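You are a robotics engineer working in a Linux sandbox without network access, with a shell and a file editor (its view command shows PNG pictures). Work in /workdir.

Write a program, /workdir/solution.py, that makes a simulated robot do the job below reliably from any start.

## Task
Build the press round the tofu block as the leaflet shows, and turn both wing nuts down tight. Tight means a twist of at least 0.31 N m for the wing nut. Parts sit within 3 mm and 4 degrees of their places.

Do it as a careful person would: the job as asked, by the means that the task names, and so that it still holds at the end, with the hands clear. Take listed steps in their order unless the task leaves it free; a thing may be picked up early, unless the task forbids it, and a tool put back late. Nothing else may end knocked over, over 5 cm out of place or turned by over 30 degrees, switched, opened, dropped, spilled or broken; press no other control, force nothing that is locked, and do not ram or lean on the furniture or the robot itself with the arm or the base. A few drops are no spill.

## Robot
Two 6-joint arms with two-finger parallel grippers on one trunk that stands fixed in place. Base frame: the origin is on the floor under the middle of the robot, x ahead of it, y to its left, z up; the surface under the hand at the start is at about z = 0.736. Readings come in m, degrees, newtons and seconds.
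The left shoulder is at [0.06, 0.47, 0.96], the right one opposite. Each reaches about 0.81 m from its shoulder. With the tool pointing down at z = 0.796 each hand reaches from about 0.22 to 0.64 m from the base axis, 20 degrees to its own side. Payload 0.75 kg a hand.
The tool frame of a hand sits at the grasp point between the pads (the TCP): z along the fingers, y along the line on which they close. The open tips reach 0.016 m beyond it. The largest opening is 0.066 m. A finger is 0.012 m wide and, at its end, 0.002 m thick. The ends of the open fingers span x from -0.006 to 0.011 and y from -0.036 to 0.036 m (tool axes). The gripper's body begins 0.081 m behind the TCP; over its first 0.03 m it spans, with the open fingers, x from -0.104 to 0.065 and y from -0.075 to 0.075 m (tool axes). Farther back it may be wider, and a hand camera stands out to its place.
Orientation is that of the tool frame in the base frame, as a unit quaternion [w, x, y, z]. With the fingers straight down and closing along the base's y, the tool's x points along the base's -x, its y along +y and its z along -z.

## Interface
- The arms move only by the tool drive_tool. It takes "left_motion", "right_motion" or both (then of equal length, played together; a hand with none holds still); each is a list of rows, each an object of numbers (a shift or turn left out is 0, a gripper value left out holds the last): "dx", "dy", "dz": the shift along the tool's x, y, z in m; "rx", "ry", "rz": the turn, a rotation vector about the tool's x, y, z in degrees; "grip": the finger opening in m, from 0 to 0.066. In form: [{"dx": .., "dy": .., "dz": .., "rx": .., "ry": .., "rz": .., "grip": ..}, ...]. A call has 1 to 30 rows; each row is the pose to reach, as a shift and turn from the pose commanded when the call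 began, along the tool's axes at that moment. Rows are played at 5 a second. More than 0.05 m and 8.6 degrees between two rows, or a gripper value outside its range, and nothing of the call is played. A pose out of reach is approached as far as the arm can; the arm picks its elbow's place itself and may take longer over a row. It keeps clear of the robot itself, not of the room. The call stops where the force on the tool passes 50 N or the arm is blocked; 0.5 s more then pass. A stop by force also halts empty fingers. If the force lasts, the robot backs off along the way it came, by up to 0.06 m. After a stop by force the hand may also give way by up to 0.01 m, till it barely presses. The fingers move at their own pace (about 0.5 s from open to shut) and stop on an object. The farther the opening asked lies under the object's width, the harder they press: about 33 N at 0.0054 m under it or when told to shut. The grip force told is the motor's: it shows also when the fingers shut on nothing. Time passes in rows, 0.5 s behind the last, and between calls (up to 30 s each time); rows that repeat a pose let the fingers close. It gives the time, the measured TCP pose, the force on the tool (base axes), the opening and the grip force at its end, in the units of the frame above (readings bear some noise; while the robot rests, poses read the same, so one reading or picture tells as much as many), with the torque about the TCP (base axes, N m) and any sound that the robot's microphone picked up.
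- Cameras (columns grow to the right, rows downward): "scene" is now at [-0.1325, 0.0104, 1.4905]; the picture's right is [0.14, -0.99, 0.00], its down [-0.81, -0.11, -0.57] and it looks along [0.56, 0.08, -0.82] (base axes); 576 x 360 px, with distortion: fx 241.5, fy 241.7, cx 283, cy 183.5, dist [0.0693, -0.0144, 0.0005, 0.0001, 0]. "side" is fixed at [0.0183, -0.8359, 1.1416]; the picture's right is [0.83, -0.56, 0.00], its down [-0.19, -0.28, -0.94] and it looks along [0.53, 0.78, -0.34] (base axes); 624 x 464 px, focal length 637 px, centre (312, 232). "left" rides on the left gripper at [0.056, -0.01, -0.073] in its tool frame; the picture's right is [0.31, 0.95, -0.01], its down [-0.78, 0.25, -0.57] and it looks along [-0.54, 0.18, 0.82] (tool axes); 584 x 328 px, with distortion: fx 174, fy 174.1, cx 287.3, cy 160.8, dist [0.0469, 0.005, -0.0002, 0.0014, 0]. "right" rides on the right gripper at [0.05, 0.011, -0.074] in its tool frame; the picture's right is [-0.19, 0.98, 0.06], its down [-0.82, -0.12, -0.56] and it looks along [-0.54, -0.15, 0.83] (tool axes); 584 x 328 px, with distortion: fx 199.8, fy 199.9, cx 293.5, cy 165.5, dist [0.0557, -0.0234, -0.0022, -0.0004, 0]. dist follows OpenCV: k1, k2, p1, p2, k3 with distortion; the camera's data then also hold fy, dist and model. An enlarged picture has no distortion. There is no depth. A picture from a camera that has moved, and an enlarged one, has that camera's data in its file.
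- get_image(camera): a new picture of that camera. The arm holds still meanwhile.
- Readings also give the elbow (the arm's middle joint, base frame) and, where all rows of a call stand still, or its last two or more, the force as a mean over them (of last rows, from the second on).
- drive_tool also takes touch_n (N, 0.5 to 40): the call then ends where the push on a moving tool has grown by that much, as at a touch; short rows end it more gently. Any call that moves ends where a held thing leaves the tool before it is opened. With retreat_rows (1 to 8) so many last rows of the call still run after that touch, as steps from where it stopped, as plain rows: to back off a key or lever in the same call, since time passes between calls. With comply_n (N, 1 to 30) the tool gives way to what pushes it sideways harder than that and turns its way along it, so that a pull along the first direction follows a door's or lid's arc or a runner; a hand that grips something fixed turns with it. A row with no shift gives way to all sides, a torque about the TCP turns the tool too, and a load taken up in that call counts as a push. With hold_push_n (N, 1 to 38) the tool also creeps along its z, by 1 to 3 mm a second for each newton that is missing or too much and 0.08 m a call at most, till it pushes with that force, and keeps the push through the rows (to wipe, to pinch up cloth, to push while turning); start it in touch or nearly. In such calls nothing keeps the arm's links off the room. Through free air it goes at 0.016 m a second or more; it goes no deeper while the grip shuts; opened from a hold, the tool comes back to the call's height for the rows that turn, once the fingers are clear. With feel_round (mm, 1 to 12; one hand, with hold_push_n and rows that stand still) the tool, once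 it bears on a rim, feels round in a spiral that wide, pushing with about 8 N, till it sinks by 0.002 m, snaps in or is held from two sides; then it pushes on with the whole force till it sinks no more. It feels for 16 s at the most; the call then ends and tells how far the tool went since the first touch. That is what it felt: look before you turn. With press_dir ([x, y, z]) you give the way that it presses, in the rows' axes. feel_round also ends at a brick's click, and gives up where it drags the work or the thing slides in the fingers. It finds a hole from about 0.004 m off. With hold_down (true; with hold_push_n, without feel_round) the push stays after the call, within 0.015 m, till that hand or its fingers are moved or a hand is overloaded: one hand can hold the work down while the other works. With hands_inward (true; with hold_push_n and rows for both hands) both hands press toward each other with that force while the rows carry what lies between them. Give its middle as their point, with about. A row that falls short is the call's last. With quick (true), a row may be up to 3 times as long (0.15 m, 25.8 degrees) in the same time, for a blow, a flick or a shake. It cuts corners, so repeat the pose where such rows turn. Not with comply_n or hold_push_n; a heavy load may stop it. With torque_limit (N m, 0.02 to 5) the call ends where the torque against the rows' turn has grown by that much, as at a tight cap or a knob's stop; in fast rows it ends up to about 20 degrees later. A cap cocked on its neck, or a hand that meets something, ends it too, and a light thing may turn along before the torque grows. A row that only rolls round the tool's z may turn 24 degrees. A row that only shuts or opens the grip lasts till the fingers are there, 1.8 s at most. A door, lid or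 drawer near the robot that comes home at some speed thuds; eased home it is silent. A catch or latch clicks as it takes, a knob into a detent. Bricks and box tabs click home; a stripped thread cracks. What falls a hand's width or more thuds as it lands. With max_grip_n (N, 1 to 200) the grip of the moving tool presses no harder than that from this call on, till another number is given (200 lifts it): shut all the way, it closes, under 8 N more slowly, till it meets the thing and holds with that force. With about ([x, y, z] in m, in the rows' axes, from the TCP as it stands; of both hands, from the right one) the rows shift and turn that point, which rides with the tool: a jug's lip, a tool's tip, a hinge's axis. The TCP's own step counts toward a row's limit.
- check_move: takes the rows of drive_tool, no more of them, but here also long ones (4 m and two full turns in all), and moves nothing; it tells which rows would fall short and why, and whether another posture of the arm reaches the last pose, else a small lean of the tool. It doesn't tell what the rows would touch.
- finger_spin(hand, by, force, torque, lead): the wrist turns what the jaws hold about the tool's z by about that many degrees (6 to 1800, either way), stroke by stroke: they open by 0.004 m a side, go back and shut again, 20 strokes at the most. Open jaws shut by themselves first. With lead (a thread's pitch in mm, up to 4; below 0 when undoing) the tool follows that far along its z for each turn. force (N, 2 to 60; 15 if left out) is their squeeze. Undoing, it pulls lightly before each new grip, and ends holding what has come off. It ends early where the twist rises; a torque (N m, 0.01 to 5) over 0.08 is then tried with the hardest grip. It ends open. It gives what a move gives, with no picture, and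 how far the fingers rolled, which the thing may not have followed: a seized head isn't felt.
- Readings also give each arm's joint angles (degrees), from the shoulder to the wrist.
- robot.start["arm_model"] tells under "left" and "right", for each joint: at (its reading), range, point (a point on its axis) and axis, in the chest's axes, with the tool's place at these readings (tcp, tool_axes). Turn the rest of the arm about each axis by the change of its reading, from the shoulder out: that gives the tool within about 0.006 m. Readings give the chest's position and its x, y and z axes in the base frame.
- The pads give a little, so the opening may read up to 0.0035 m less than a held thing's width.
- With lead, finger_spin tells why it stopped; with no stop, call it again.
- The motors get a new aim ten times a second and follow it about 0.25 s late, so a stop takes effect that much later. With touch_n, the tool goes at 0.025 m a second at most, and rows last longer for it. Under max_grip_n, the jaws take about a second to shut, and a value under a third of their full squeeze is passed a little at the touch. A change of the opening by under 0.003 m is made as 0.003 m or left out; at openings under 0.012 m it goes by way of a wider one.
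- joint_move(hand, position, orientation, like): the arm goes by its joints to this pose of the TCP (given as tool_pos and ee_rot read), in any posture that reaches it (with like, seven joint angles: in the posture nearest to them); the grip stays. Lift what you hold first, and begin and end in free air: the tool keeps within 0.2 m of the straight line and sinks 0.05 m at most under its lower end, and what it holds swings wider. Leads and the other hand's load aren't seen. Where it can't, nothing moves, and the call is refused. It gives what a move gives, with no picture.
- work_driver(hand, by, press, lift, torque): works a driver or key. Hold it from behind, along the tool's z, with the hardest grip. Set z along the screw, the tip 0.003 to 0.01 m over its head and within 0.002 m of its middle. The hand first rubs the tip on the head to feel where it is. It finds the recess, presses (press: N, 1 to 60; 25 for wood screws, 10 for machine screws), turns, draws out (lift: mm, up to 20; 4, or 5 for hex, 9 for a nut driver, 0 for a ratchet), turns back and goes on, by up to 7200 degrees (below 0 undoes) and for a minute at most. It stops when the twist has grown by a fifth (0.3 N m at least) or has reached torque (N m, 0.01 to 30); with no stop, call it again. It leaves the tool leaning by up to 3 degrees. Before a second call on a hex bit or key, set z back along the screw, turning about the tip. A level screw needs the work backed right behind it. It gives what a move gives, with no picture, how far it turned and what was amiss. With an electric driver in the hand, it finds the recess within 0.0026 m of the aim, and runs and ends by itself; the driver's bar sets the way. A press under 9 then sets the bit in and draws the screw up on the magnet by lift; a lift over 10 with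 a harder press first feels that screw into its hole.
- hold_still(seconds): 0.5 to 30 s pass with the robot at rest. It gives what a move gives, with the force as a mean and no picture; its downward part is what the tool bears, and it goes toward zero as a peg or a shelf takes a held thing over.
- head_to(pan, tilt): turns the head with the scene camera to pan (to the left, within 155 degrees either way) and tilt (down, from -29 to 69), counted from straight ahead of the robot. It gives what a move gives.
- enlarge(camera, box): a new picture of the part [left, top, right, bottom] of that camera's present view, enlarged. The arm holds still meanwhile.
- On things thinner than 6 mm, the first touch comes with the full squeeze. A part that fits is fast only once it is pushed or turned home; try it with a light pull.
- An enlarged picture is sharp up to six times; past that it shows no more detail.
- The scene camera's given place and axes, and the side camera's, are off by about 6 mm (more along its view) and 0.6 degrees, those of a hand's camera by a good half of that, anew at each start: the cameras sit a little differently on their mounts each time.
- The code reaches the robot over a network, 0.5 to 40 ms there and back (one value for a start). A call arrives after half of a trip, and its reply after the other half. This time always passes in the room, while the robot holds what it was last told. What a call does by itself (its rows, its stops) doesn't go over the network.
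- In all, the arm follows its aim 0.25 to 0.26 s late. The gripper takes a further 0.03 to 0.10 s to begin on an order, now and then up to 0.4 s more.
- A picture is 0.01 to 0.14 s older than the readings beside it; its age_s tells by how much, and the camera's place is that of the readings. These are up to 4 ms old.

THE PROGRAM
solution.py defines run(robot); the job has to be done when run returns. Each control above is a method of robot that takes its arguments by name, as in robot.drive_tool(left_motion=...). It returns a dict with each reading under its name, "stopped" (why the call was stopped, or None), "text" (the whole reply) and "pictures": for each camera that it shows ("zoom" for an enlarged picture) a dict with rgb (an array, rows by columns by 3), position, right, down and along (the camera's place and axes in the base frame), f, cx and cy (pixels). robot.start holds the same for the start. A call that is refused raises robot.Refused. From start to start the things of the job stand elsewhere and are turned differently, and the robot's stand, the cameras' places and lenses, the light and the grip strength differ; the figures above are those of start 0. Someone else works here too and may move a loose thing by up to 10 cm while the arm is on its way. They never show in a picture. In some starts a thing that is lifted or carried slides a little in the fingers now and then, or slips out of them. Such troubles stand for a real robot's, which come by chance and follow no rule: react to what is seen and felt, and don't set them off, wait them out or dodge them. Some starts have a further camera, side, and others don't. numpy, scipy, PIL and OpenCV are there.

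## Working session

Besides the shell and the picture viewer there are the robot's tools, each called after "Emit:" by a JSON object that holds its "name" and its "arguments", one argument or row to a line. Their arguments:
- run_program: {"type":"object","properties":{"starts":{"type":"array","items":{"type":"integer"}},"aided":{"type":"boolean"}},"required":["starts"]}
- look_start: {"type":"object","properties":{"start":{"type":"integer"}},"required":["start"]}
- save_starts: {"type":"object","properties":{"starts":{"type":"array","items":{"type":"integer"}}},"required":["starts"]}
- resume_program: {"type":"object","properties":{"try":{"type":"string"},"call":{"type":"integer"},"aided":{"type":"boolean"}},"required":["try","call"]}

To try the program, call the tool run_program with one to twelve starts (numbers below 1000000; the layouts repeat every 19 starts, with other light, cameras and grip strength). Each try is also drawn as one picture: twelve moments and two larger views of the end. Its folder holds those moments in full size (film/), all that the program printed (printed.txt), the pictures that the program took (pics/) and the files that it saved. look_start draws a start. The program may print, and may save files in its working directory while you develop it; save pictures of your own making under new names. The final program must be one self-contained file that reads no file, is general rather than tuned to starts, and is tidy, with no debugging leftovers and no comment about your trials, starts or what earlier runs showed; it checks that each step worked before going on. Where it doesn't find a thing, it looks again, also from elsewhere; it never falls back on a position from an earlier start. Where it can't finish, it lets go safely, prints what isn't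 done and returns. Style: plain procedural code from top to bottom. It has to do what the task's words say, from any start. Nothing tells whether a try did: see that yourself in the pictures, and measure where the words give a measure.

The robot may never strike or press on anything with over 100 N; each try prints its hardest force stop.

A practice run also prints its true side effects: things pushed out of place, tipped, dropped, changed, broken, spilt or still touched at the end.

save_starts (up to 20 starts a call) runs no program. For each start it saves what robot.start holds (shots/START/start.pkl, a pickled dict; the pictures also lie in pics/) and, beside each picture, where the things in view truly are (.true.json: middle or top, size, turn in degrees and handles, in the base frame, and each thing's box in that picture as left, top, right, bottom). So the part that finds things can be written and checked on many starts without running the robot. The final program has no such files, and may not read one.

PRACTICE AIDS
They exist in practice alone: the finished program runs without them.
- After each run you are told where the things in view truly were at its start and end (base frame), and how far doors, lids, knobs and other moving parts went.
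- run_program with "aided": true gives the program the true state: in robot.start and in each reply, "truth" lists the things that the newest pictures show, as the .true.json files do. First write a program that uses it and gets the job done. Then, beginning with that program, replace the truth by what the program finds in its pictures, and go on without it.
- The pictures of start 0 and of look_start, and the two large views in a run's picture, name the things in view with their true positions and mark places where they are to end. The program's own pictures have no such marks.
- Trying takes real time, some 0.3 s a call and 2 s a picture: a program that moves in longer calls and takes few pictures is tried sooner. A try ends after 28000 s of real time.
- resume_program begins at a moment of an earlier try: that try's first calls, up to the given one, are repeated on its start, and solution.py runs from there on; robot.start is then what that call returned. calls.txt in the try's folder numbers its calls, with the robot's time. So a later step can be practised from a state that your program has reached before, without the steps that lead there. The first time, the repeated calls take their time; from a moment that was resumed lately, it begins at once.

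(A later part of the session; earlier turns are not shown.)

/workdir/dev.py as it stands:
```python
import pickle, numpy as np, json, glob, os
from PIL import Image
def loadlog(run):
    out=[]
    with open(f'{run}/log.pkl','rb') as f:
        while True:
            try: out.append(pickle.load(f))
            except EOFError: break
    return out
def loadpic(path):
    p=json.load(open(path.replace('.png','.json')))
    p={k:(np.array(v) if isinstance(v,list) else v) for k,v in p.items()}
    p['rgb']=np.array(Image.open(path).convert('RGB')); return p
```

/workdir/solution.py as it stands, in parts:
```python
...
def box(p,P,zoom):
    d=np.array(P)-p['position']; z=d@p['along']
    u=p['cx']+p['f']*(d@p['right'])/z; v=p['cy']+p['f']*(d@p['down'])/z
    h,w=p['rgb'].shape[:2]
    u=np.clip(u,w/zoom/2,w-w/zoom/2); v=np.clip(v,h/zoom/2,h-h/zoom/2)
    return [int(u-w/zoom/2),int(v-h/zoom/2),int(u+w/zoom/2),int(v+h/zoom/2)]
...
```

```bash
cd /workdir; cat > src/a_geometry.py <<'E'
"""Builds the tofu press round the tofu block and tightens both wing nuts.

The parts are found by fitting their shapes to the edges in the pictures. The same fit tells where a hand truly is
and how a part sits in its fingers, so every part is aimed by sight and checked once it has been let go.
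"""
import cv2
import numpy as np
from scipy.ndimage import gaussian_filter1d
from scipy.spatial import ConvexHull
from scipy.spatial.transform import Rotation

MM = 0.001
DEG = np.pi / 180
X, Y, Z = np.eye(3)


class Failed(Exception):
    """A step did not work."""


# ---------------------------------------------------------------- geometry

def unit(v):
    return v / (np.linalg.norm(v, axis=-1, keepdims=True) + 1e-12)


def length(v):
    return float(np.linalg.norm(v))


def wrap(angle, period=2 * np.pi):
    return (angle + period / 2) % period - period / 2


def ramp(value, low, high):
    return np.clip((value - low) / (high - low), 0, 1)


def shift(by):
    pose = np.eye(4)
    pose[:3, 3] = by
    return pose


def turn(vector, about=(0, 0, 0)):
    pose = np.eye(4)
    pose[:3, :3] = cv2.Rodrigues(np.array(vector, float))[0]
    pose[:3, 3] = about - pose[:3, :3] @ about
    return pose


def turn_vector(pose):
    return Rotation.from_matrix(pose[:3, :3]).as_rotvec()


def inverse(pose):
    result = np.eye(4)
    result[:3, :3] = pose[:3, :3].T
    result[:3, 3] = -pose[:3, 3] @ pose[:3, :3]
    return result


def carry_points(pose, points):
    return np.asarray(points) @ pose[:3, :3].T + pose[:3, 3]


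def twist(vector, about):
    """The motion that turns by vector[3:] about a point and shifts by vector[:3]."""
    return shift(vector[:3]) @ turn(vector[3:], about)


def difference(pose, goal):
    """The shift and turn that take pose to goal."""
    return np.r_[goal[:3, 3] - pose[:3, 3], turn_vector(goal @ inverse(pose))]


def between(pose, goal, share):
    return twist(difference(pose, goal) * share, pose[:3, 3]) @ pose


def yaw_of(pose):
    return np.arctan2(pose[1, 0], pose[0, 0])


def level_pose(place, yaw):
    return shift(place) @ turn(Z * yaw)


E
cat > src/b_shapes.py <<'E'
# ---------------------------------------------------------------- shapes
# A shape is drawn in mm, with x along its length and its origin under its middle. It has lines (edges that can be
# seen) and solids (convex pieces that hide things and can be bumped into).

PLAIN, WOOD, WHITE, GREEN, BLACK, ANY = range(6)
DIM = dict(base_l=244, base_w=136, base_z0=3, base_h=20, base_r=2.5, bed_l=120, bed_w=56, bed_h=3, rod_x=104, rod_r=4,
           rod_h=138, side_l=170, end_l=106, thick=12, notch=14, notch_in=18, board_r=0.6, low=20, high=40, depth=10.2,
           tofu_l=114, tofu_w=50, tofu_h=40, tofu_r=2.5, plate_l=119, plate_w=55, plate_h=12, ridge_l=76, ridge_w=24, ridge_h=34, plate_r=1.5,
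           bar_l=244, bar_w=28, bar_h=18, bar_r=1.0, bar_hole=6, collar_r=10, collar_h=10, collar_hole=4.8, collar_e=1.0, hub_r=8, hub_h=10, hub_hole=4, hub_e=1.0,
           wing_t=3, wing_x0=7, wing_z0=2, wing_x1=11, wing_x2=21, wing_z1=10, wing_z2=19, wing_x3=14, wing_z3=20, wing_z4=10, hex_r=7.5, hex_h=5)


def new_shape():
    return dict(lines=[], solids=[])


def add_line(shape, a, b, face1, face2, radius, paint, trust=1.0):
    """A straight edge between two faces, rounded with that radius."""
    a, b, face1, face2 = (np.array(v, float) for v in (a, b, face1, face2))
    size = length(b - a)
    along = (b - a) / size
    gap = min(radius + 0.7, size / 2)
    steps = np.linspace(gap, size - gap, max(1, int(size - 2 * gap)))
    core = a + steps[:, None] * along - radius * (face1 + face2) / max(1 + face1 @ face2, 0.2)
    shape["lines"].append((core, along, face1, face2, radius, paint, trust))


def add_solid(shape, corners, paint, radius=0.0):
    corners = np.array(corners, float)
    planes = np.unique(np.round(ConvexHull(corners).equations, 5), axis=0)
    shape["solids"].append(dict(corners=corners, planes=planes, paint=paint, skin=0.2 + 0.35 * radius))


def box_corners(low, high):
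    return [(x, y, z) for x in (low[0], high[0]) for y in (low[1], high[1]) for z in (low[2], high[2])]


def add_outline(shape, outline, width, radius, paint, trust=1.0):
    """The edges of an anticlockwise outline in x and z that is drawn out along y."""
    corners = np.array([(x, 0, z) for x, z in outline], float)
    ways = unit(np.roll(corners, -1, 0) - corners)
    faces = np.cross(Y, ways)
    for i, a in enumerate(corners):
        b = corners[(i + 1) % len(corners)]
        for side in (Y, -Y):
            add_line(shape, a + side * width / 2, b + side * width / 2, faces[i], side, radius, paint, trust)
        if faces[i - 1] @ ways[i] < 0:
            add_line(shape, a - Y * width / 2, a + Y * width / 2, faces[i - 1], faces[i], radius, paint, trust)


def add_block(shape, long, wide, foot, top, radius, paint, trust=1.0):
    half = long / 2
    add_outline(shape, [(-half, foot), (half, foot), (half, top), (-half, top)], wide, radius, paint, trust)
    add_solid(shape, box_corners((-half, -wide / 2, foot), (half, wide / 2, top)), paint, radius)


def ring_ways(count):
    angles = np.arange(count) * 2 * np.pi / count
    return np.stack([np.cos(angles), np.sin(angles), 0 * angles], 1)


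def add_circle(shape, centre, size, face, outward, radius, paint, trust=1.0):
    ways = ring_ways(int(8 * size))
    core = np.array(centre) + ways * size - radius * (face + outward * ways)
    for part in np.array_split(np.arange(len(ways)), 6):
        shape["lines"].append((core[part], np.cross(Z, ways[part]), face, outward * ways[part], radius, paint, trust))


def add_round(shape, x, size, foot, top, paint, trust=1.0):
    """An upright cylinder with its two flanks."""
    steps = np.linspace(foot + 1.5, top - 1.5, int(top - foot - 2))
    for along in (Z, -Z):
        shape["lines"].append((X * x + steps[:, None] * Z, along, 0 * Z, 0 * Z, size, paint, trust))
    add_solid(shape, [X * x + way * size + Z * z for way in ring_ways(12) for z in (foot, top)], paint, 1.0)


def finished(shape, scale):
    """The shape in metres, with its lines as arrays of samples."""
    size = scale * MM
    lines = shape["lines"]
    result = {}
    for column, name in enumerate(("core", "along", "face1", "face2")):
        result[name] = np.concatenate([np.broadcast_to(line[column], line[0].shape) for line in lines])
    for column, name in enumerate(("radius", "paint", "trust"), 4):
        result[name] = np.concatenate([np.full(len(line[0]), line[column]) for line in lines])
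    result["line"] = np.concatenate([np.full(len(line[0]), i) for i, line in enumerate(lines)])
    result["step"] = np.concatenate([np.arange(len(line[0])) - len(line[0]) // 2 for line in lines])
    result["core"] = result["core"] * size
    result["radius"] = result["radius"] * size
    result["solids"] = scaled_solids(shape["solids"], size)
    return result


def scaled_solids(solids, size):
    result = []
    for solid in solids:
        corners = solid["corners"] * size
        middle = corners.mean(0)
        result.append(dict(corners=corners, planes=solid["planes"] * [1, 1, 1, size], paint=solid["paint"],
                           skin=solid["skin"] * size, middle=middle, span=np.linalg.norm(corners - middle, axis=1).max()))
    return result


def board_shape(long, high, below, above):
    D = DIM
    shape = new_shape()
    half, t = long / 2, D["thick"] / 2
    inner, outer = half - D["notch_in"] - D["notch"] / 2, half - D["notch_in"] + D["notch"] / 2

    def rim(notched):
        notch = [(-outer, 0), (-outer, D["depth"]), (-inner, D["depth"]), (-inner, 0)] if notched else []
        return [(-half, 0)] + notch + [(-x, z) for x, z in notch[::-1]] + [(half, 0)]

    add_outline(shape, rim(below) + [(-x, high - z) for x, z in rim(above)], 2 * t, D["board_r"], WOOD)
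    add_solid(shape, box_corners((-half, -t, D["depth"] * below), (half, t, high - D["depth"] * above)), WOOD)
    for low, top in ((-half, -outer), (-inner, inner), (outer, half)):
        add_solid(shape, box_corners((low, -t, 0), (top, t, high)), WOOD, D["board_r"])
    return shape


def part_shapes(scale):
    D = DIM
    shapes = {name: new_shape() for name in ("base", "tofu", "plate", "bar", "collar", "nut")}
    shapes["narrow side"] = board_shape(D["side_l"], D["low"], False, True)
    shapes["wide end"] = board_shape(D["end_l"], D["high"], True, True)
    shapes["wide side"] = board_shape(D["side_l"], D["high"], True, True)
    shapes["narrow end"] = board_shape(D["end_l"], D["low"], True, False)
    add_block(shapes["base"], D["base_l"], D["base_w"], D["base_z0"], D["base_h"], D["base_r"], WOOD)
    add_block(shapes["base"], D["bed_l"], D["bed_w"], D["base_h"], D["base_h"] + D["bed_h"], 0.3, WOOD, 0.5)
    add_block(shapes["tofu"], D["tofu_l"], D["tofu_w"], 0, D["tofu_h"], D["tofu_r"], WHITE)
    add_block(shapes["plate"], D["plate_l"], D["plate_w"], 0, D["plate_h"], D["plate_r"], WOOD)
    add_block(shapes["plate"], D["ridge_l"], D["ridge_w"], D["plate_h"], D["ridge_h"], D["plate_r"], WOOD)
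    add_block(shapes["bar"], D["bar_l"], D["bar_w"], 0, D["bar_h"], D["bar_r"], WOOD)
    for side in (-1, 1):
        x = side * D["rod_x"]
        add_round(shapes["base"], x, D["rod_r"], D["base_h"] + D["hex_h"], D["rod_h"], ANY)
        add_circle(shapes["base"], (x, 0, D["rod_h"]), D["rod_r"], Z, 1, 1.0, ANY, 0.5)
        add_solid(shapes["base"], [X * x + way * D["hex_r"] + Z * z for way in ring_ways(8) for z in (D["base_h"], D["base_h"] + D["hex_h"])], ANY)
        add_circle(shapes["bar"], (x, 0, D["bar_h"]), D["bar_hole"], Z, -1, 0.0, WOOD, 0.5)
        wing = [(D["wing_x0"], D["wing_z0"]), (D["wing_x1"], D["wing_z0"]), (D["wing_x2"], D["wing_z1"]), (D["wing_x2"], D["wing_z2"]), (D["wing_x3"], D["wing_z3"]), (D["wing_x0"], D["wing_z4"])]
        wing = [(side * x, z) for x, z in wing][::side]
        add_outline(shapes["nut"], wing, D["wing_t"], 0.3, WOOD)
        add_solid(shapes["nut"], [(x, y * D["wing_t"] / 2, z) for x, z in wing for y in (-1, 1)], WOOD)
    for name, key in (("collar", "collar"), ("nut", "hub")):
        paint = GREEN if name == "collar" else WOOD
        add_round(shapes[name], 0, D[key + "_r"], 0, D[key + "_h"], paint)
        add_circle(shapes[name], Z * D[key + "_h"], D[key + "_r"], Z, 1, D[key + "_e"], paint)
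        add_circle(shapes[name], Z * 0, D[key + "_r"], -Z, 1, D[key + "_e"], paint)
        add_circle(shapes[name], Z * D[key + "_h"], D[key + "_hole"], Z, -1, 0.0, paint, 0.4)
    return {name: finished(shape, scale) for name, shape in shapes.items()}


E
cat > src/c_vision.py <<'E'
# ---------------------------------------------------------------- pictures

def camera_pose(picture):
    axes = np.stack([picture["right"], picture["down"], picture["along"]], 1)
    pose = shift(picture["position"])
    pose[:3, :3] = Rotation.from_matrix(axes).as_matrix()
    return pose


def project(view, points):
    local = carry_points(inverse(view["pose"]), points)
    depth = local[..., 2]
    return local[..., :2] / np.maximum(depth, 1e-4)[..., None] * view["f"] + view["centre"], depth


def pixel_rays(view, pixels):
    flat = (pixels - view["centre"]) / view["f"]
    return np.concatenate([flat, np.ones_like(flat[..., :1])], -1) @ view["pose"][:3, :3].T


def on_level(view, pixels, height):
    rays = pixel_rays(view, pixels)
    eye = view["pose"][:3, 3]
    return eye + rays * (height - eye[2]) / np.minimum(rays[..., 2:], -1e-3)


def table_grey(picture, table):
    """The colour that the bare table has in this camera."""
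    rgb = cv2.blur(picture["rgb"].astype(np.float32), (3, 3))[::2, ::2]
    view = dict(pose=camera_pose(picture), f=picture["f"], centre=np.array([picture["cx"], picture["cy"]]))
    rows, columns = np.indices(rgb.shape[:2]) * 2.0
    spots = on_level(view, np.stack([columns, rows], -1), table)
    colours = rgb[(abs(spots[..., 0] - 0.48) < 0.22) & (abs(spots[..., 1]) < 0.5)] + 1
    colours = colours[colours.sum(1) > 0.6 * np.percentile(colours.sum(1), 70)]
    tints = np.log(colours[:, 0] / colours[:, 2])
    return np.median(colours[tints < np.percentile(tints, 20) + 0.12], 0)


def make_view(picture, grey, pose):
    """A picture without distortion and colour cast, with maps of how well each pixel suits each paint."""
    rgb = picture["rgb"].astype(np.float32)
    f, cx, cy = picture["f"], picture["cx"], picture["cy"]
    height, width = rgb.shape[:2]
    valid = np.ones((height, width), np.uint8)
    if np.any(picture.get("dist", 0)):
        lens = np.array([[f, 0, cx], [0, picture["fy"], cy], [0, 0, 1.0]])
        ideal = np.array([[f, 0, cx], [0, f, cy], [0, 0, 1.0]])
        maps = cv2.initUndistortRectifyMap(lens, np.array(picture["dist"], float), None, ideal, (width, height), 5)
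        rgb = cv2.remap(rgb, *maps, cv2.INTER_CUBIC, borderMode=cv2.BORDER_REPLICATE).clip(0)
        valid = cv2.remap(valid, *maps, cv2.INTER_NEAREST)
    valid = cv2.erode(valid, np.ones((7, 7), np.uint8), borderValue=0)
    rgb = rgb / grey.astype(np.float32)
    red, green, blue = cv2.split(rgb)
    light = 0.3 * red + 0.55 * green + 0.15 * blue
    tones = cv2.merge([light, 0.7 * (red - blue), 1.2 * (green - (red + blue) / 2)])
    red, green, blue = cv2.split(cv2.GaussianBlur(rgb, (0, 0), 0.8))
    warmth = (red - blue) / (red + 0.05)
    wood = ramp(warmth, 0.2, 0.33)
    white = ramp(warmth, 0.04, 0.1) * ramp(warmth, 0.42, 0.3) * ramp(red, 0.7, 1.1)
    leaf = ramp((green - red) / (green + 0.08), 0.1, 0.25) * ramp((green - blue) / (green + 0.08), -0.03, 0.04)
    plain = 1 - np.maximum(np.maximum(wood, leaf), 0.6 * white)
    paints = np.stack([plain, wood, white, leaf, ramp(red, 0.95, 0.6) * (1 - wood), np.full_like(red, 0.8)], -1)
    return dict(pose=pose, f=f, centre=np.array([cx, cy]) - 0.5, tones=tones, paints=paints, valid=valid > 0,
                rgb=picture["rgb"])


def in_picture(view, pixels, depth):
    height, width = view["valid"].shape
    columns = np.clip(pixels[..., 0], 0, width - 1).astype(int)
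    rows = np.clip(pixels[..., 1], 0, height - 1).astype(int)
    return view["valid"][rows, columns] & (depth > 0.02)


def read_at(image, pixels):
    spots = pixels.reshape(len(pixels), -1, 2).astype(np.float32)
    values = cv2.remap(image, spots, None, cv2.INTER_LINEAR, borderMode=cv2.BORDER_REPLICATE)
    return values.reshape(pixels.shape[:-1] + image.shape[2:])


# ---------------------------------------------------------------- fitting shapes to edges

def first_hits(eye, points, bodies):
    """Where the rays from eye through points first meet a body (1 is at the point), and the paint there."""
    reach = np.full(len(points), np.inf)
    paint = np.full(len(points), PLAIN)
    ways = unit(points - eye)
    for body in bodies:
        axes = body["pose"][:3, :3]
        start = (eye - body["pose"][:3, 3]) @ axes
        for solid in body["shape"]["solids"]:
            to_middle = axes @ (solid["middle"] - start)
            grown = body.get("margin", 0) - solid["skin"]
            span = solid["span"] + 2 * body.get("margin", 0)
            near = np.flatnonzero(to_middle @ to_middle - (ways @ to_middle) ** 2 < span ** 2)
            if not len(near):
                continue
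            outside = solid["planes"][:, :3] @ start + solid["planes"][:, 3] - grown
            rate = (points[near] - eye) @ (axes @ solid["planes"][:, :3].T)
            crossing = -outside / np.where(abs(rate) < 1e-12, 1e-12, rate)
            enter = np.where(rate < 0, crossing, 0).max(1)
            leave = np.where(rate >= 0, crossing, np.inf).min(1)
            hit = (enter < leave) & (enter < reach[near]) & (enter > 0)
            reach[near[hit]] = enter[hit]
            paint[near[hit]] = solid["paint"]
    return reach, paint


def visible_samples(view, bodies, others, spacing):
    """Points on those edges of the bodies that the view shows, about so many pixels apart."""
    eye = view["pose"][:3, 3]
    found = []
    for number, body in enumerate(bodies):
        shape = body["shape"]
        sight = unit(shape["core"] - carry_points(inverse(body["pose"]), eye))
        facing1, facing2 = -(sight * shape["face1"]).sum(1), -(sight * shape["face2"]).sum(1)
        bisector = shape["face1"] + shape["face2"]
        flank = ~bisector.any(1)
        across = np.cross(shape["along"], sight)
        slant = np.linalg.norm(across, axis=1)
        across = unit(across) * np.where((across * bisector).sum(1) < 0, -1, 1)[:, None]
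        crease = np.minimum(facing1, facing2) > 0.02
        local = shape["core"] + shape["radius"][:, None] * np.where(crease[:, None], unit(bisector), across)
        points = carry_points(body["pose"], local)
        pixels, depth = project(view, points)
        density = view["f"] / np.maximum(depth, 0.02) * MM
        stride = np.clip(np.round(spacing / (density * slant + 1e-6)), 1, 14).astype(int)
        keep = (flank | (np.maximum(facing1, facing2) > 0.02)) & (slant > 0.25) & (shape["step"] % stride == 0)
        keep = np.flatnonzero(keep & in_picture(view, pixels, depth))
        way, out = (project(view, carry_points(body["pose"], local[keep] + 1e-5 * v[keep]))[0] - pixels[keep]
                    for v in (shape["along"], across))
        normal = unit(way)[:, ::-1] * [1, -1]
        normal *= np.where((normal * out).sum(1) < 0, -1, 1)[:, None]
        found.append(dict(body=np.full(len(keep), number), local=local[keep], point=points[keep], pixel=pixels[keep],
                          normal=normal, density=density[keep], crease=crease[keep], paint=shape["paint"][keep],
                          trust=shape["trust"][keep], line=shape["line"][keep] + 1000 * number,
                          out=across[keep] @ body["pose"][:3, :3].T))
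    samples = {name: np.concatenate([one[name] for one in found]) for name in found[0]}
    count = len(samples["point"])
    beside = samples["point"] + samples["out"] * (2.5 * MM / samples["density"])[:, None]
    reach, paint = first_hits(eye, np.concatenate([samples["point"], beside]), bodies + others)
    distance = np.linalg.norm(samples["point"] - eye, axis=1)
    samples["behind"] = np.where(samples["crease"], samples["paint"], paint[count:])
    clear = (1 - reach[:count]) * distance < 0.5 * MM
    return {name: values[clear] for name, values in samples.items()}


def edge_candidates(view, samples, reach):
    """For each sample the offsets of the likeliest edges along its normal, and how good they look."""
    step = 0.5 if reach.max() < 12 else 1.0
    half = int((reach.max() + 4) / step)
    offsets = np.arange(-half, half + 1) * step
    normal = samples["normal"][:, None]
    spots = samples["pixel"][:, None] + offsets[:, None] * normal
    tones = sum(read_at(view["tones"], spots + k * normal[..., ::-1] * [1, -1]) for k in (-1.5, 0, 1.5)) / 3
    slope = gaussian_filter1d(tones, 0.8 / step, axis=1, order=1) / step
    strength = np.linalg.norm(slope, axis=2)
    contrast = 3 * strength / (tones[..., 0] + 0.3)
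    paints = read_at(view["paints"], spots)
    rows = np.arange(len(spots))
    inside = np.roll(paints[rows, :, samples["paint"]], int(2 / step), 1)
    outside = np.roll(paints[rows, :, samples["behind"]], -int(3 / step), 1)
    quality = contrast ** 2 / (contrast ** 2 + 0.1 ** 2) * (0.15 + 0.85 * inside) * (0.3 + 0.7 * outside)
    before, after = np.roll(strength, 1, 1), np.roll(strength, -1, 1)
    quality *= (strength > before) & (strength >= after) & (abs(offsets) <= reach[:, None])
    places = offsets + step * 0.5 * (before - after) / np.minimum(before + after - 2 * strength, -1e-9)
    best = np.argsort(-quality, 1)[:, :3 if step < 1 else 5]
    quality = np.take_along_axis(quality, best, 1)
    return np.where(quality > 0, np.take_along_axis(places, best, 1), 0), quality


def freedom(members, about, spread, axes=np.eye(3)):
    """Bodies and views that may move together. spread: the likely shifts and turns along axes, or a covariance."""
    spread = np.array(spread, float)
    if spread.ndim == 2:
        basis = np.linalg.cholesky(spread + 1e-12 * np.eye(6))
    else:
        basis = (np.kron(np.eye(2), axes) * spread)[:, spread > 0]
    return dict(members=members, about=np.array(about), basis=basis, amount=np.zeros(basis.shape[1]))


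def sliding(body, far, angle):
    return freedom([body], body["pose"][:3, 3], [far, far, 0, 0, 0, angle])


def among(thing, things):
    return any(thing is other for other in things)


def sample_rates(view, bodies, samples, freedoms):
    """How far each sample moves along its normal, in pixels, with each way in which things may move."""
    local = carry_points(inverse(view["pose"]), samples["point"])
    normal = samples["normal"]
    pull = np.c_[normal, -(normal * local[:, :2]).sum(1) / local[:, 2]] * (view["f"] / local[:, 2:])
    pull = pull @ view["pose"][:3, :3].T
    blocks = []
    for free in freedoms:
        moves = np.array([among(body, free["members"]) for body in bodies], float) - among(view, free["members"])
        rates = np.c_[pull, np.cross(samples["point"] - free["about"], pull)] @ free["basis"]
        blocks.append(rates * moves[samples["body"], None])
    return np.concatenate(blocks, 1)


def match_edges(rates, places, quality, weight, amount, starts, blurs):
    """Improves several guesses at once while the pull of the edges is narrowed; gives the best and its doubt."""
    rates, places, quality = (v.astype(np.float32) for v in (rates, places, quality))
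    size = len(amount)
    steps = starts
    for blur in blurs:
        misses = places - (steps.astype(np.float32) @ rates.T)[..., None]
        likely = quality * np.exp(-0.5 * np.minimum((misses / blur) ** 2, 40))
        total = likely.sum(2)
        pull = weight * np.minimum(total, 1) * total / (total + 0.1) / (1 + 0.3 * blur ** 2)
        miss = (likely * misses).sum(2) / (total + 1e-9)
        stiffness = (rates.T * pull[:, None]) @ rates + np.eye(size)
        steps = steps + np.linalg.solve(stiffness, ((pull * miss) @ rates - steps - amount)[..., None])[..., 0]
    scores = likely.max(2) @ np.sqrt(weight) - 0.5 * ((steps + amount) ** 2).sum(1)
    return steps[np.argmax(scores)], np.linalg.inv(stiffness[np.argmax(scores)])


def fit(views, bodies, freedoms, others=(), rounds=3):
    """Moves what is free till the bodies' edges lie on the pictures' edges. others only hide things.

    Each body gets "seen" (its samples in sight) and "match" (the share of them that found their edge); each freedom
    gets "doubt", the covariance that is left.
    """
    random = np.random.default_rng(0)
    size = sum(len(free["amount"]) for free in freedoms)
    doubt = np.eye(size)
    for body in bodies:
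        body.update(seen=0, match=0.0)
    for view in views:
        view["match"] = 0.0
    for free in freedoms:
        free["doubt"] = free["basis"] @ free["basis"].T
    for lap in range(rounds):
        columns = []
        for number, view in enumerate(views):
            samples = visible_samples(view, bodies, list(others) + view.get("hiding", []), 9 if lap == 0 else 6)
            if len(samples["body"]) < 3:
                continue
            rates = sample_rates(view, bodies, samples, freedoms)
            spread = np.sqrt(((rates @ doubt) * rates).sum(1))
            places, quality = edge_candidates(view, samples, np.minimum(3 * spread + (5 if lap == 1 else 3), 70))
            _, line, counts = np.unique(samples["line"], return_inverse=True, return_counts=True)
            bias = 0.15 ** 2 + (np.where(samples["crease"], 0.2, 0.1) * samples["density"]) ** 2
            weight = samples["trust"] * np.where(samples["crease"], 0.4, 1) / (0.3 ** 2 + counts[line] * bias)
            columns.append((rates, places, quality, weight, spread, samples["body"], np.full(len(weight), number),
                            samples["trust"] * np.where(samples["behind"] == samples["paint"], 0.3, 1)))
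            view["last"] = (samples, places, quality)
        if not columns:
            return
        rates, places, quality, weight, spread, owner, source, worth = (np.concatenate(c) for c in zip(*columns))
        amount = np.concatenate([free["amount"] for free in freedoms])
        starts = np.zeros((1, size))
        blurs = [2.0, 1.4, 1.0, 0.8, 0.8] if lap < rounds - 1 else [1.0, 0.8, 0.8, 0.8]
        wide = np.percentile(spread, 85)
        if lap == 0 and wide > 1.5:
            blur = float(np.clip(0.3 * wide, 2, 7))
            some = random.permutation(len(weight))[:300]
            guesses = random.normal(size=(3000 if wide > 5 else 400, size))
            guesses *= random.uniform(0.2, 1.3, (len(guesses), 1))
            misses = ((places[some] - (guesses @ rates[some].T)[..., None]) / blur).astype(np.float32)
            scores = (quality[some].astype(np.float32) / (1 + misses ** 2)).max(2) @ np.sqrt(weight[some])
            starts = np.r_[starts, guesses[np.argsort(-scores)[:24 if wide > 5 else 8]]]
            blurs = np.geomspace(blur * 1.2, 1.2, 9)
        step, doubt = match_edges(rates, places, quality, weight, amount, starts, blurs)
        first = 0
        for free in freedoms:
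            own = slice(first, first + len(free["amount"]))
            first = own.stop
            motion = twist(free["basis"] @ step[own], free["about"])
            free["amount"] = free["amount"] + step[own]
            free["doubt"] = free["basis"] @ doubt[own, own] @ free["basis"].T
            free["about"] = carry_points(motion, free["about"])
            for member in free["members"]:
                member["pose"] = motion @ member["pose"]
    hits = ramp((quality * np.exp(-0.5 * ((places - (rates @ step)[:, None]) / 1.3) ** 2)).max(1), 0.05, 0.4)
    for number, body in enumerate(bodies):
        own = owner == number
        body.update(seen=int(own.sum()), match=float(hits[own] @ worth[own] / (worth[own].sum() + 1e-9)))
    for number, view in enumerate(views):
        own = source == number
        view["match"] = float(hits[own] @ worth[own] / (worth[own].sum() + 1e-9))


E
cat >> dev.py <<'E'
import cv2
def loadsrc(*names):
    G={}
    exec(compile(''.join(open(f).read() for f in sorted(glob.glob('/workdir/src/*.py')) if not names or os.path.basename(f)[0] in names),'SRC','exec'),G)
    return G
NAME={'press base':'base','tofu block':'tofu','narrow side board':'narrow side','wide side board':'wide side','narrow end board':'narrow end','wide end board':'wide end','pressing plate':'plate','cross bar':'bar','press collar':'collar','wing nut':'nut'}
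def overlay(G,view,bodies,others=(),up=2,crop=None):
    im=cv2.resize(view['rgb'],None,fx=up,fy=up,interpolation=cv2.INTER_CUBIC)
    s=G['visible_samples'](view,list(bodies),list(others)+view.get('hiding',[]),4)
    for p,c in zip(s['pixel'],s['crease']):
        q=((p+0.5)*up-0.5).round().astype(int)
        im[max(q[1],0):q[1]+1+(up>1),max(q[0],0):q[0]+1+(up>1)]=(0,255,255) if c else (255,0,255)
    return im
def montage(ims,cols,path):
    h=max(i.shape[0] for i in ims); w=max(i.shape[1] for i in ims)
    M=np.zeros((h*((len(ims)+cols-1)//cols),w*cols,3),np.uint8)
    for k,i in enumerate(ims): M[(k//cols)*h:(k//cols)*h+i.shape[0],(k%cols)*w:(k%cols)*w+i.shape[1]]=i
    Image.fromarray(M).save(path)
E
cat > t1.py <<'E'
from dev import *
import time
G=loadsrc('a','b','c'); globals().update(G)
run='runs/005_start0'; L=loadlog(run)
SC=1.031
shapes=part_shapes(SC)
bodies=[dict(kind=NAME[t['name']],shape=shapes[NAME[t['name']]],pose=level_pose([t['centre'][0],t['centre'][1],0.7364+(0.004 if 'tofu' in t['name'] else 0)],t['yaw']*DEG)) for t in L[0][2]['truth']]
fs=sorted(glob.glob(run+'/pics/*zoom.png'))
grey=table_grey(loadpic(fs[0]),0.736)
views=[make_view(p,grey,camera_pose(p)) for p in map(loadpic,fs[1:])]
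t=time.time()
fr=freedom(views,views[0]['pose'][:3,3],[.006,.006,.006,.6*DEG,.6*DEG,.6*DEG])
fit(views,bodies,[fr]); print(time.time()-t,fr['amount'])
fr=freedom(views,views[0]['pose'][:3,3],[.006,.006,.006,.6*DEG,.6*DEG,.6*DEG])
fs=[sliding(b,.001,1*DEG) for b in bodies]
fit(views,bodies,[fr]+fs); print(time.time()-t,fr['amount'],np.sqrt(np.diag(fr['doubt'])))
for b,f in zip(bodies,fs): print(b['kind'],b['seen'],round(b['match'],2),f['amount'].round(2))
montage([overlay(G,v,bodies,up=1.5) for v in views],2,'/tmp/m.png')
pickle.dump([(b['kind'],b['pose']) for b in bodies],open('/tmp/b0.pkl','wb'))
E
python3 t1.py
```

```text
0.4069702625274658 [-1.66887287  0.61615041 -0.39620693  0.27952254 -0.75140732 -0.18929937]
0.9807219505310059 [ 1.00205924 -0.23783296  0.90633048  0.13759456  0.76848485  0.05024234] [0.0008686  0.00106353 0.0008173  0.00065443 0.00111566 0.00097909]
base 1052 0.95 [ 1.73 -0.48  0.19]
tofu 253 0.96 [-0.16  0.25 -0.12]
narrow side 196 1.0 [ 0.91  0.38 -0.22]
narrow side 163 1.0 [ 0.53 -0.19  0.23]
wide end 147 0.96 [ 0.41 -0.16  0.37]
wide end 114 0.94 [ 0.17 -0.28 -0.02]
wide side 241 0.98 [-0.18  0.63  0.27]
wide side 199 0.95 [-0.43 -0.12 -0.37]
narrow end 66 0.98 [-0.18  0.08 -0.07]
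narrow end 43 0.95 [ 0.25  0.04 -0.45]
plate 274 0.97 [-0.79  0.01  0.65]
bar 206 0.98 [-1.    0.11 -0.07]
collar 18 0.99 [-0.09  0.48  0.  ]
collar 28 0.99 [-0.3  -0.64  0.  ]
nut 38 0.95 [ 0.02 -0.16 -0.33]
nut 34 0.95 [-1.05  0.1   0.29]
```

View /tmp/m.png

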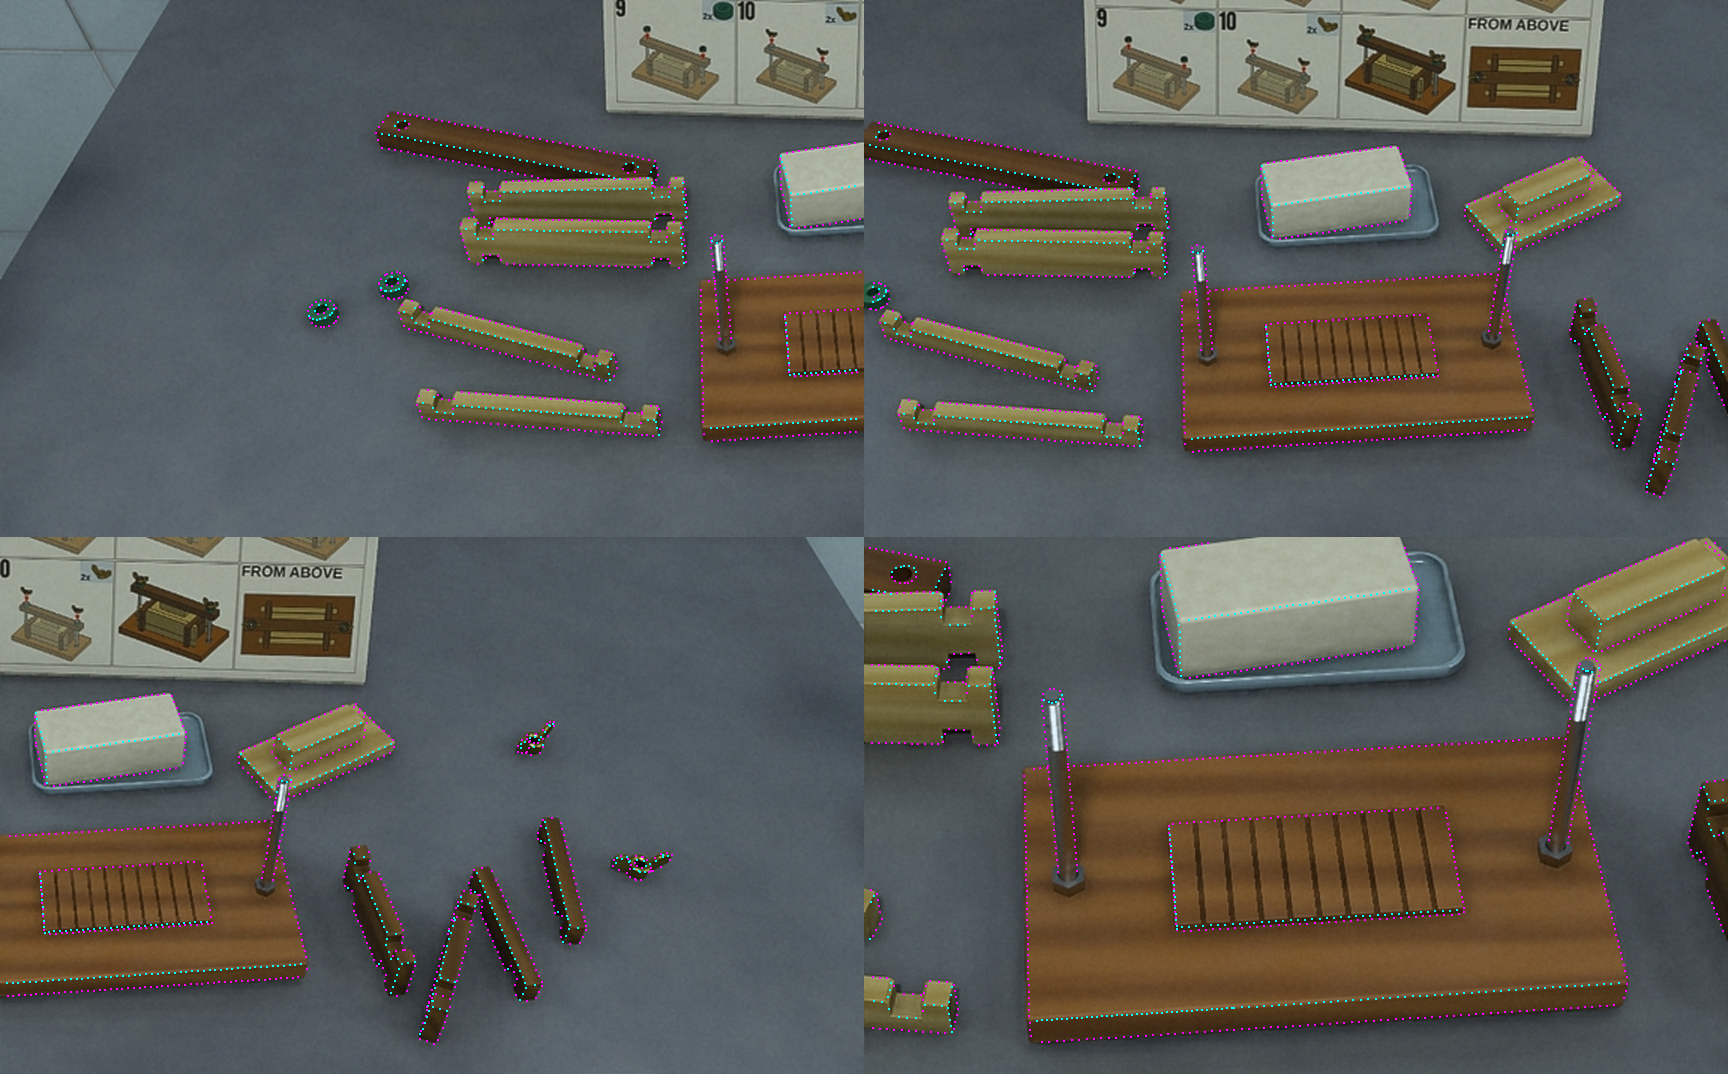

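```bash
cd /workdir; cat >> src/b_shapes.py <<'E'
DIM.update(tip_z=16, tip_x0=-3, tip_x1=8.5, tip_y0=0, tip_y1=2, up_x0=-17, up_x1=19, up_y0=3.5, up_y1=19, rail_z0=-72, rail_z1=-101, rail_x=20, rail_y=75)


def finger_corners(side, opening):
    D = DIM
    return [np.array([(x, side * (opening / 2 + y), z) for x, y in ((x0, y0), (x1, y0), (x1, y1), (x0, y1))])
            for x0, x1, y0, y1, z in ((D["tip_x0"], D["tip_x1"], D["tip_y0"], D["tip_y1"], D["tip_z"]), (D["up_x0"], D["up_x1"], D["up_y0"], D["up_y1"], -17), (-28, 28, 5, 27, -40),
                                      (-27, 27, 6, 27, -50), (-20, 20, 6, 27, -72))]


def gripper_shape(opening, lens):
    """The gripper in its tool frame; lens is the place of its camera. Only the fingers' ends have lines."""
    D = DIM
    shape = new_shape()
    for side in (-1, 1):
        levels = finger_corners(side, opening / MM)
        tip, upper = levels[:2]
        inside = np.mean(levels[:2], (0, 1))
        faces = unit(np.cross(np.roll(tip, -1, 0) - tip, upper - tip))
        faces *= np.sign(((tip - inside) * faces).sum(1))[:, None]
        for i in range(4):
            add_line(shape, tip[i], upper[i], faces[i - 1], faces[i], 0.1, BLACK)
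            add_line(shape, tip[i - 1], tip[i], faces[i - 1], Z, 0.1, BLACK)
        add_solid(shape, np.concatenate(levels[:2]), BLACK)
        add_solid(shape, np.concatenate(levels[1:]), BLACK)
    add_solid(shape, box_corners((-D["rail_x"], -D["rail_y"], D["rail_z1"]), (D["rail_x"], D["rail_y"], D["rail_z0"])), BLACK)
    add_solid(shape, [(x * a, y * b, z) for x, y in ((21, 75), (37, 20)) for a in (-1, 1) for b in (-1, 1) for z in (-101, -96)], BLACK)
    add_solid(shape, box_corners((-42, -16, -175), (20, 16, -101)), BLACK)
    add_solid(shape, [(x, y, z) for y in (-22, 22) for x, z in ((-42, -135), (-42, -116), (-104, -92), (-118, -116), (-76, -140))], BLACK)
    add_solid(shape, box_corners(lens / MM - (10, 15, 24), lens / MM + (20, 15, 6)), BLACK)
    return finished(shape, 1.0)


E
cat > t2.py <<'E'
from dev import *
G=loadsrc('a','b','c'); globals().update(G)
def toolpose(r,h):
    T=shift(r[h+'_tool_pos']); q=r[h+'_ee_rot']; T[:3,:3]=Rotation.from_quat(q[1:]+q[:1]).as_matrix(); return T
def pics(run):
    L=loadlog(run); fs=[f for f in sorted(glob.glob(run+'/pics/*.png')) if '/000_' not in f]; out=[]; last=None
    for i,(n,kw,r) in enumerate(L):
        if 'left_tool_pos' in r: last=r
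        if n in('get_image','enlarge'): out.append((kw['camera'],n,fs[len(out)],last,i))
    return L,out
if __name__=='__main__':
    L,P=pics('runs/004_start0'); ims=[]
    lens=np.array([.05,.011,-.074])
    for cam,n,f,r,i in P[:12]:
        p=loadpic(f); v=make_view(p,np.array([90,90,90.]),camera_pose(p))
        g=dict(shape=gripper_shape(r['right_width'],lens),pose=toolpose(r,'right'))
        if cam=='side':
            g['pose']=g['pose']
            im=v['rgb'].copy()
            for s in g['shape']['solids']:
                px=project(v,carry_points(g['pose'],s['corners']))[0]
                cv2.polylines(im,[cv2.convexHull(px.astype(np.int32))],True,(255,0,255),1)
            ims.append(im)
    montage([ims[1],ims[3],ims[4],ims[5]],2,'/tmp/m.png')
E
python3 t2.py
```

```text
(no output)
```

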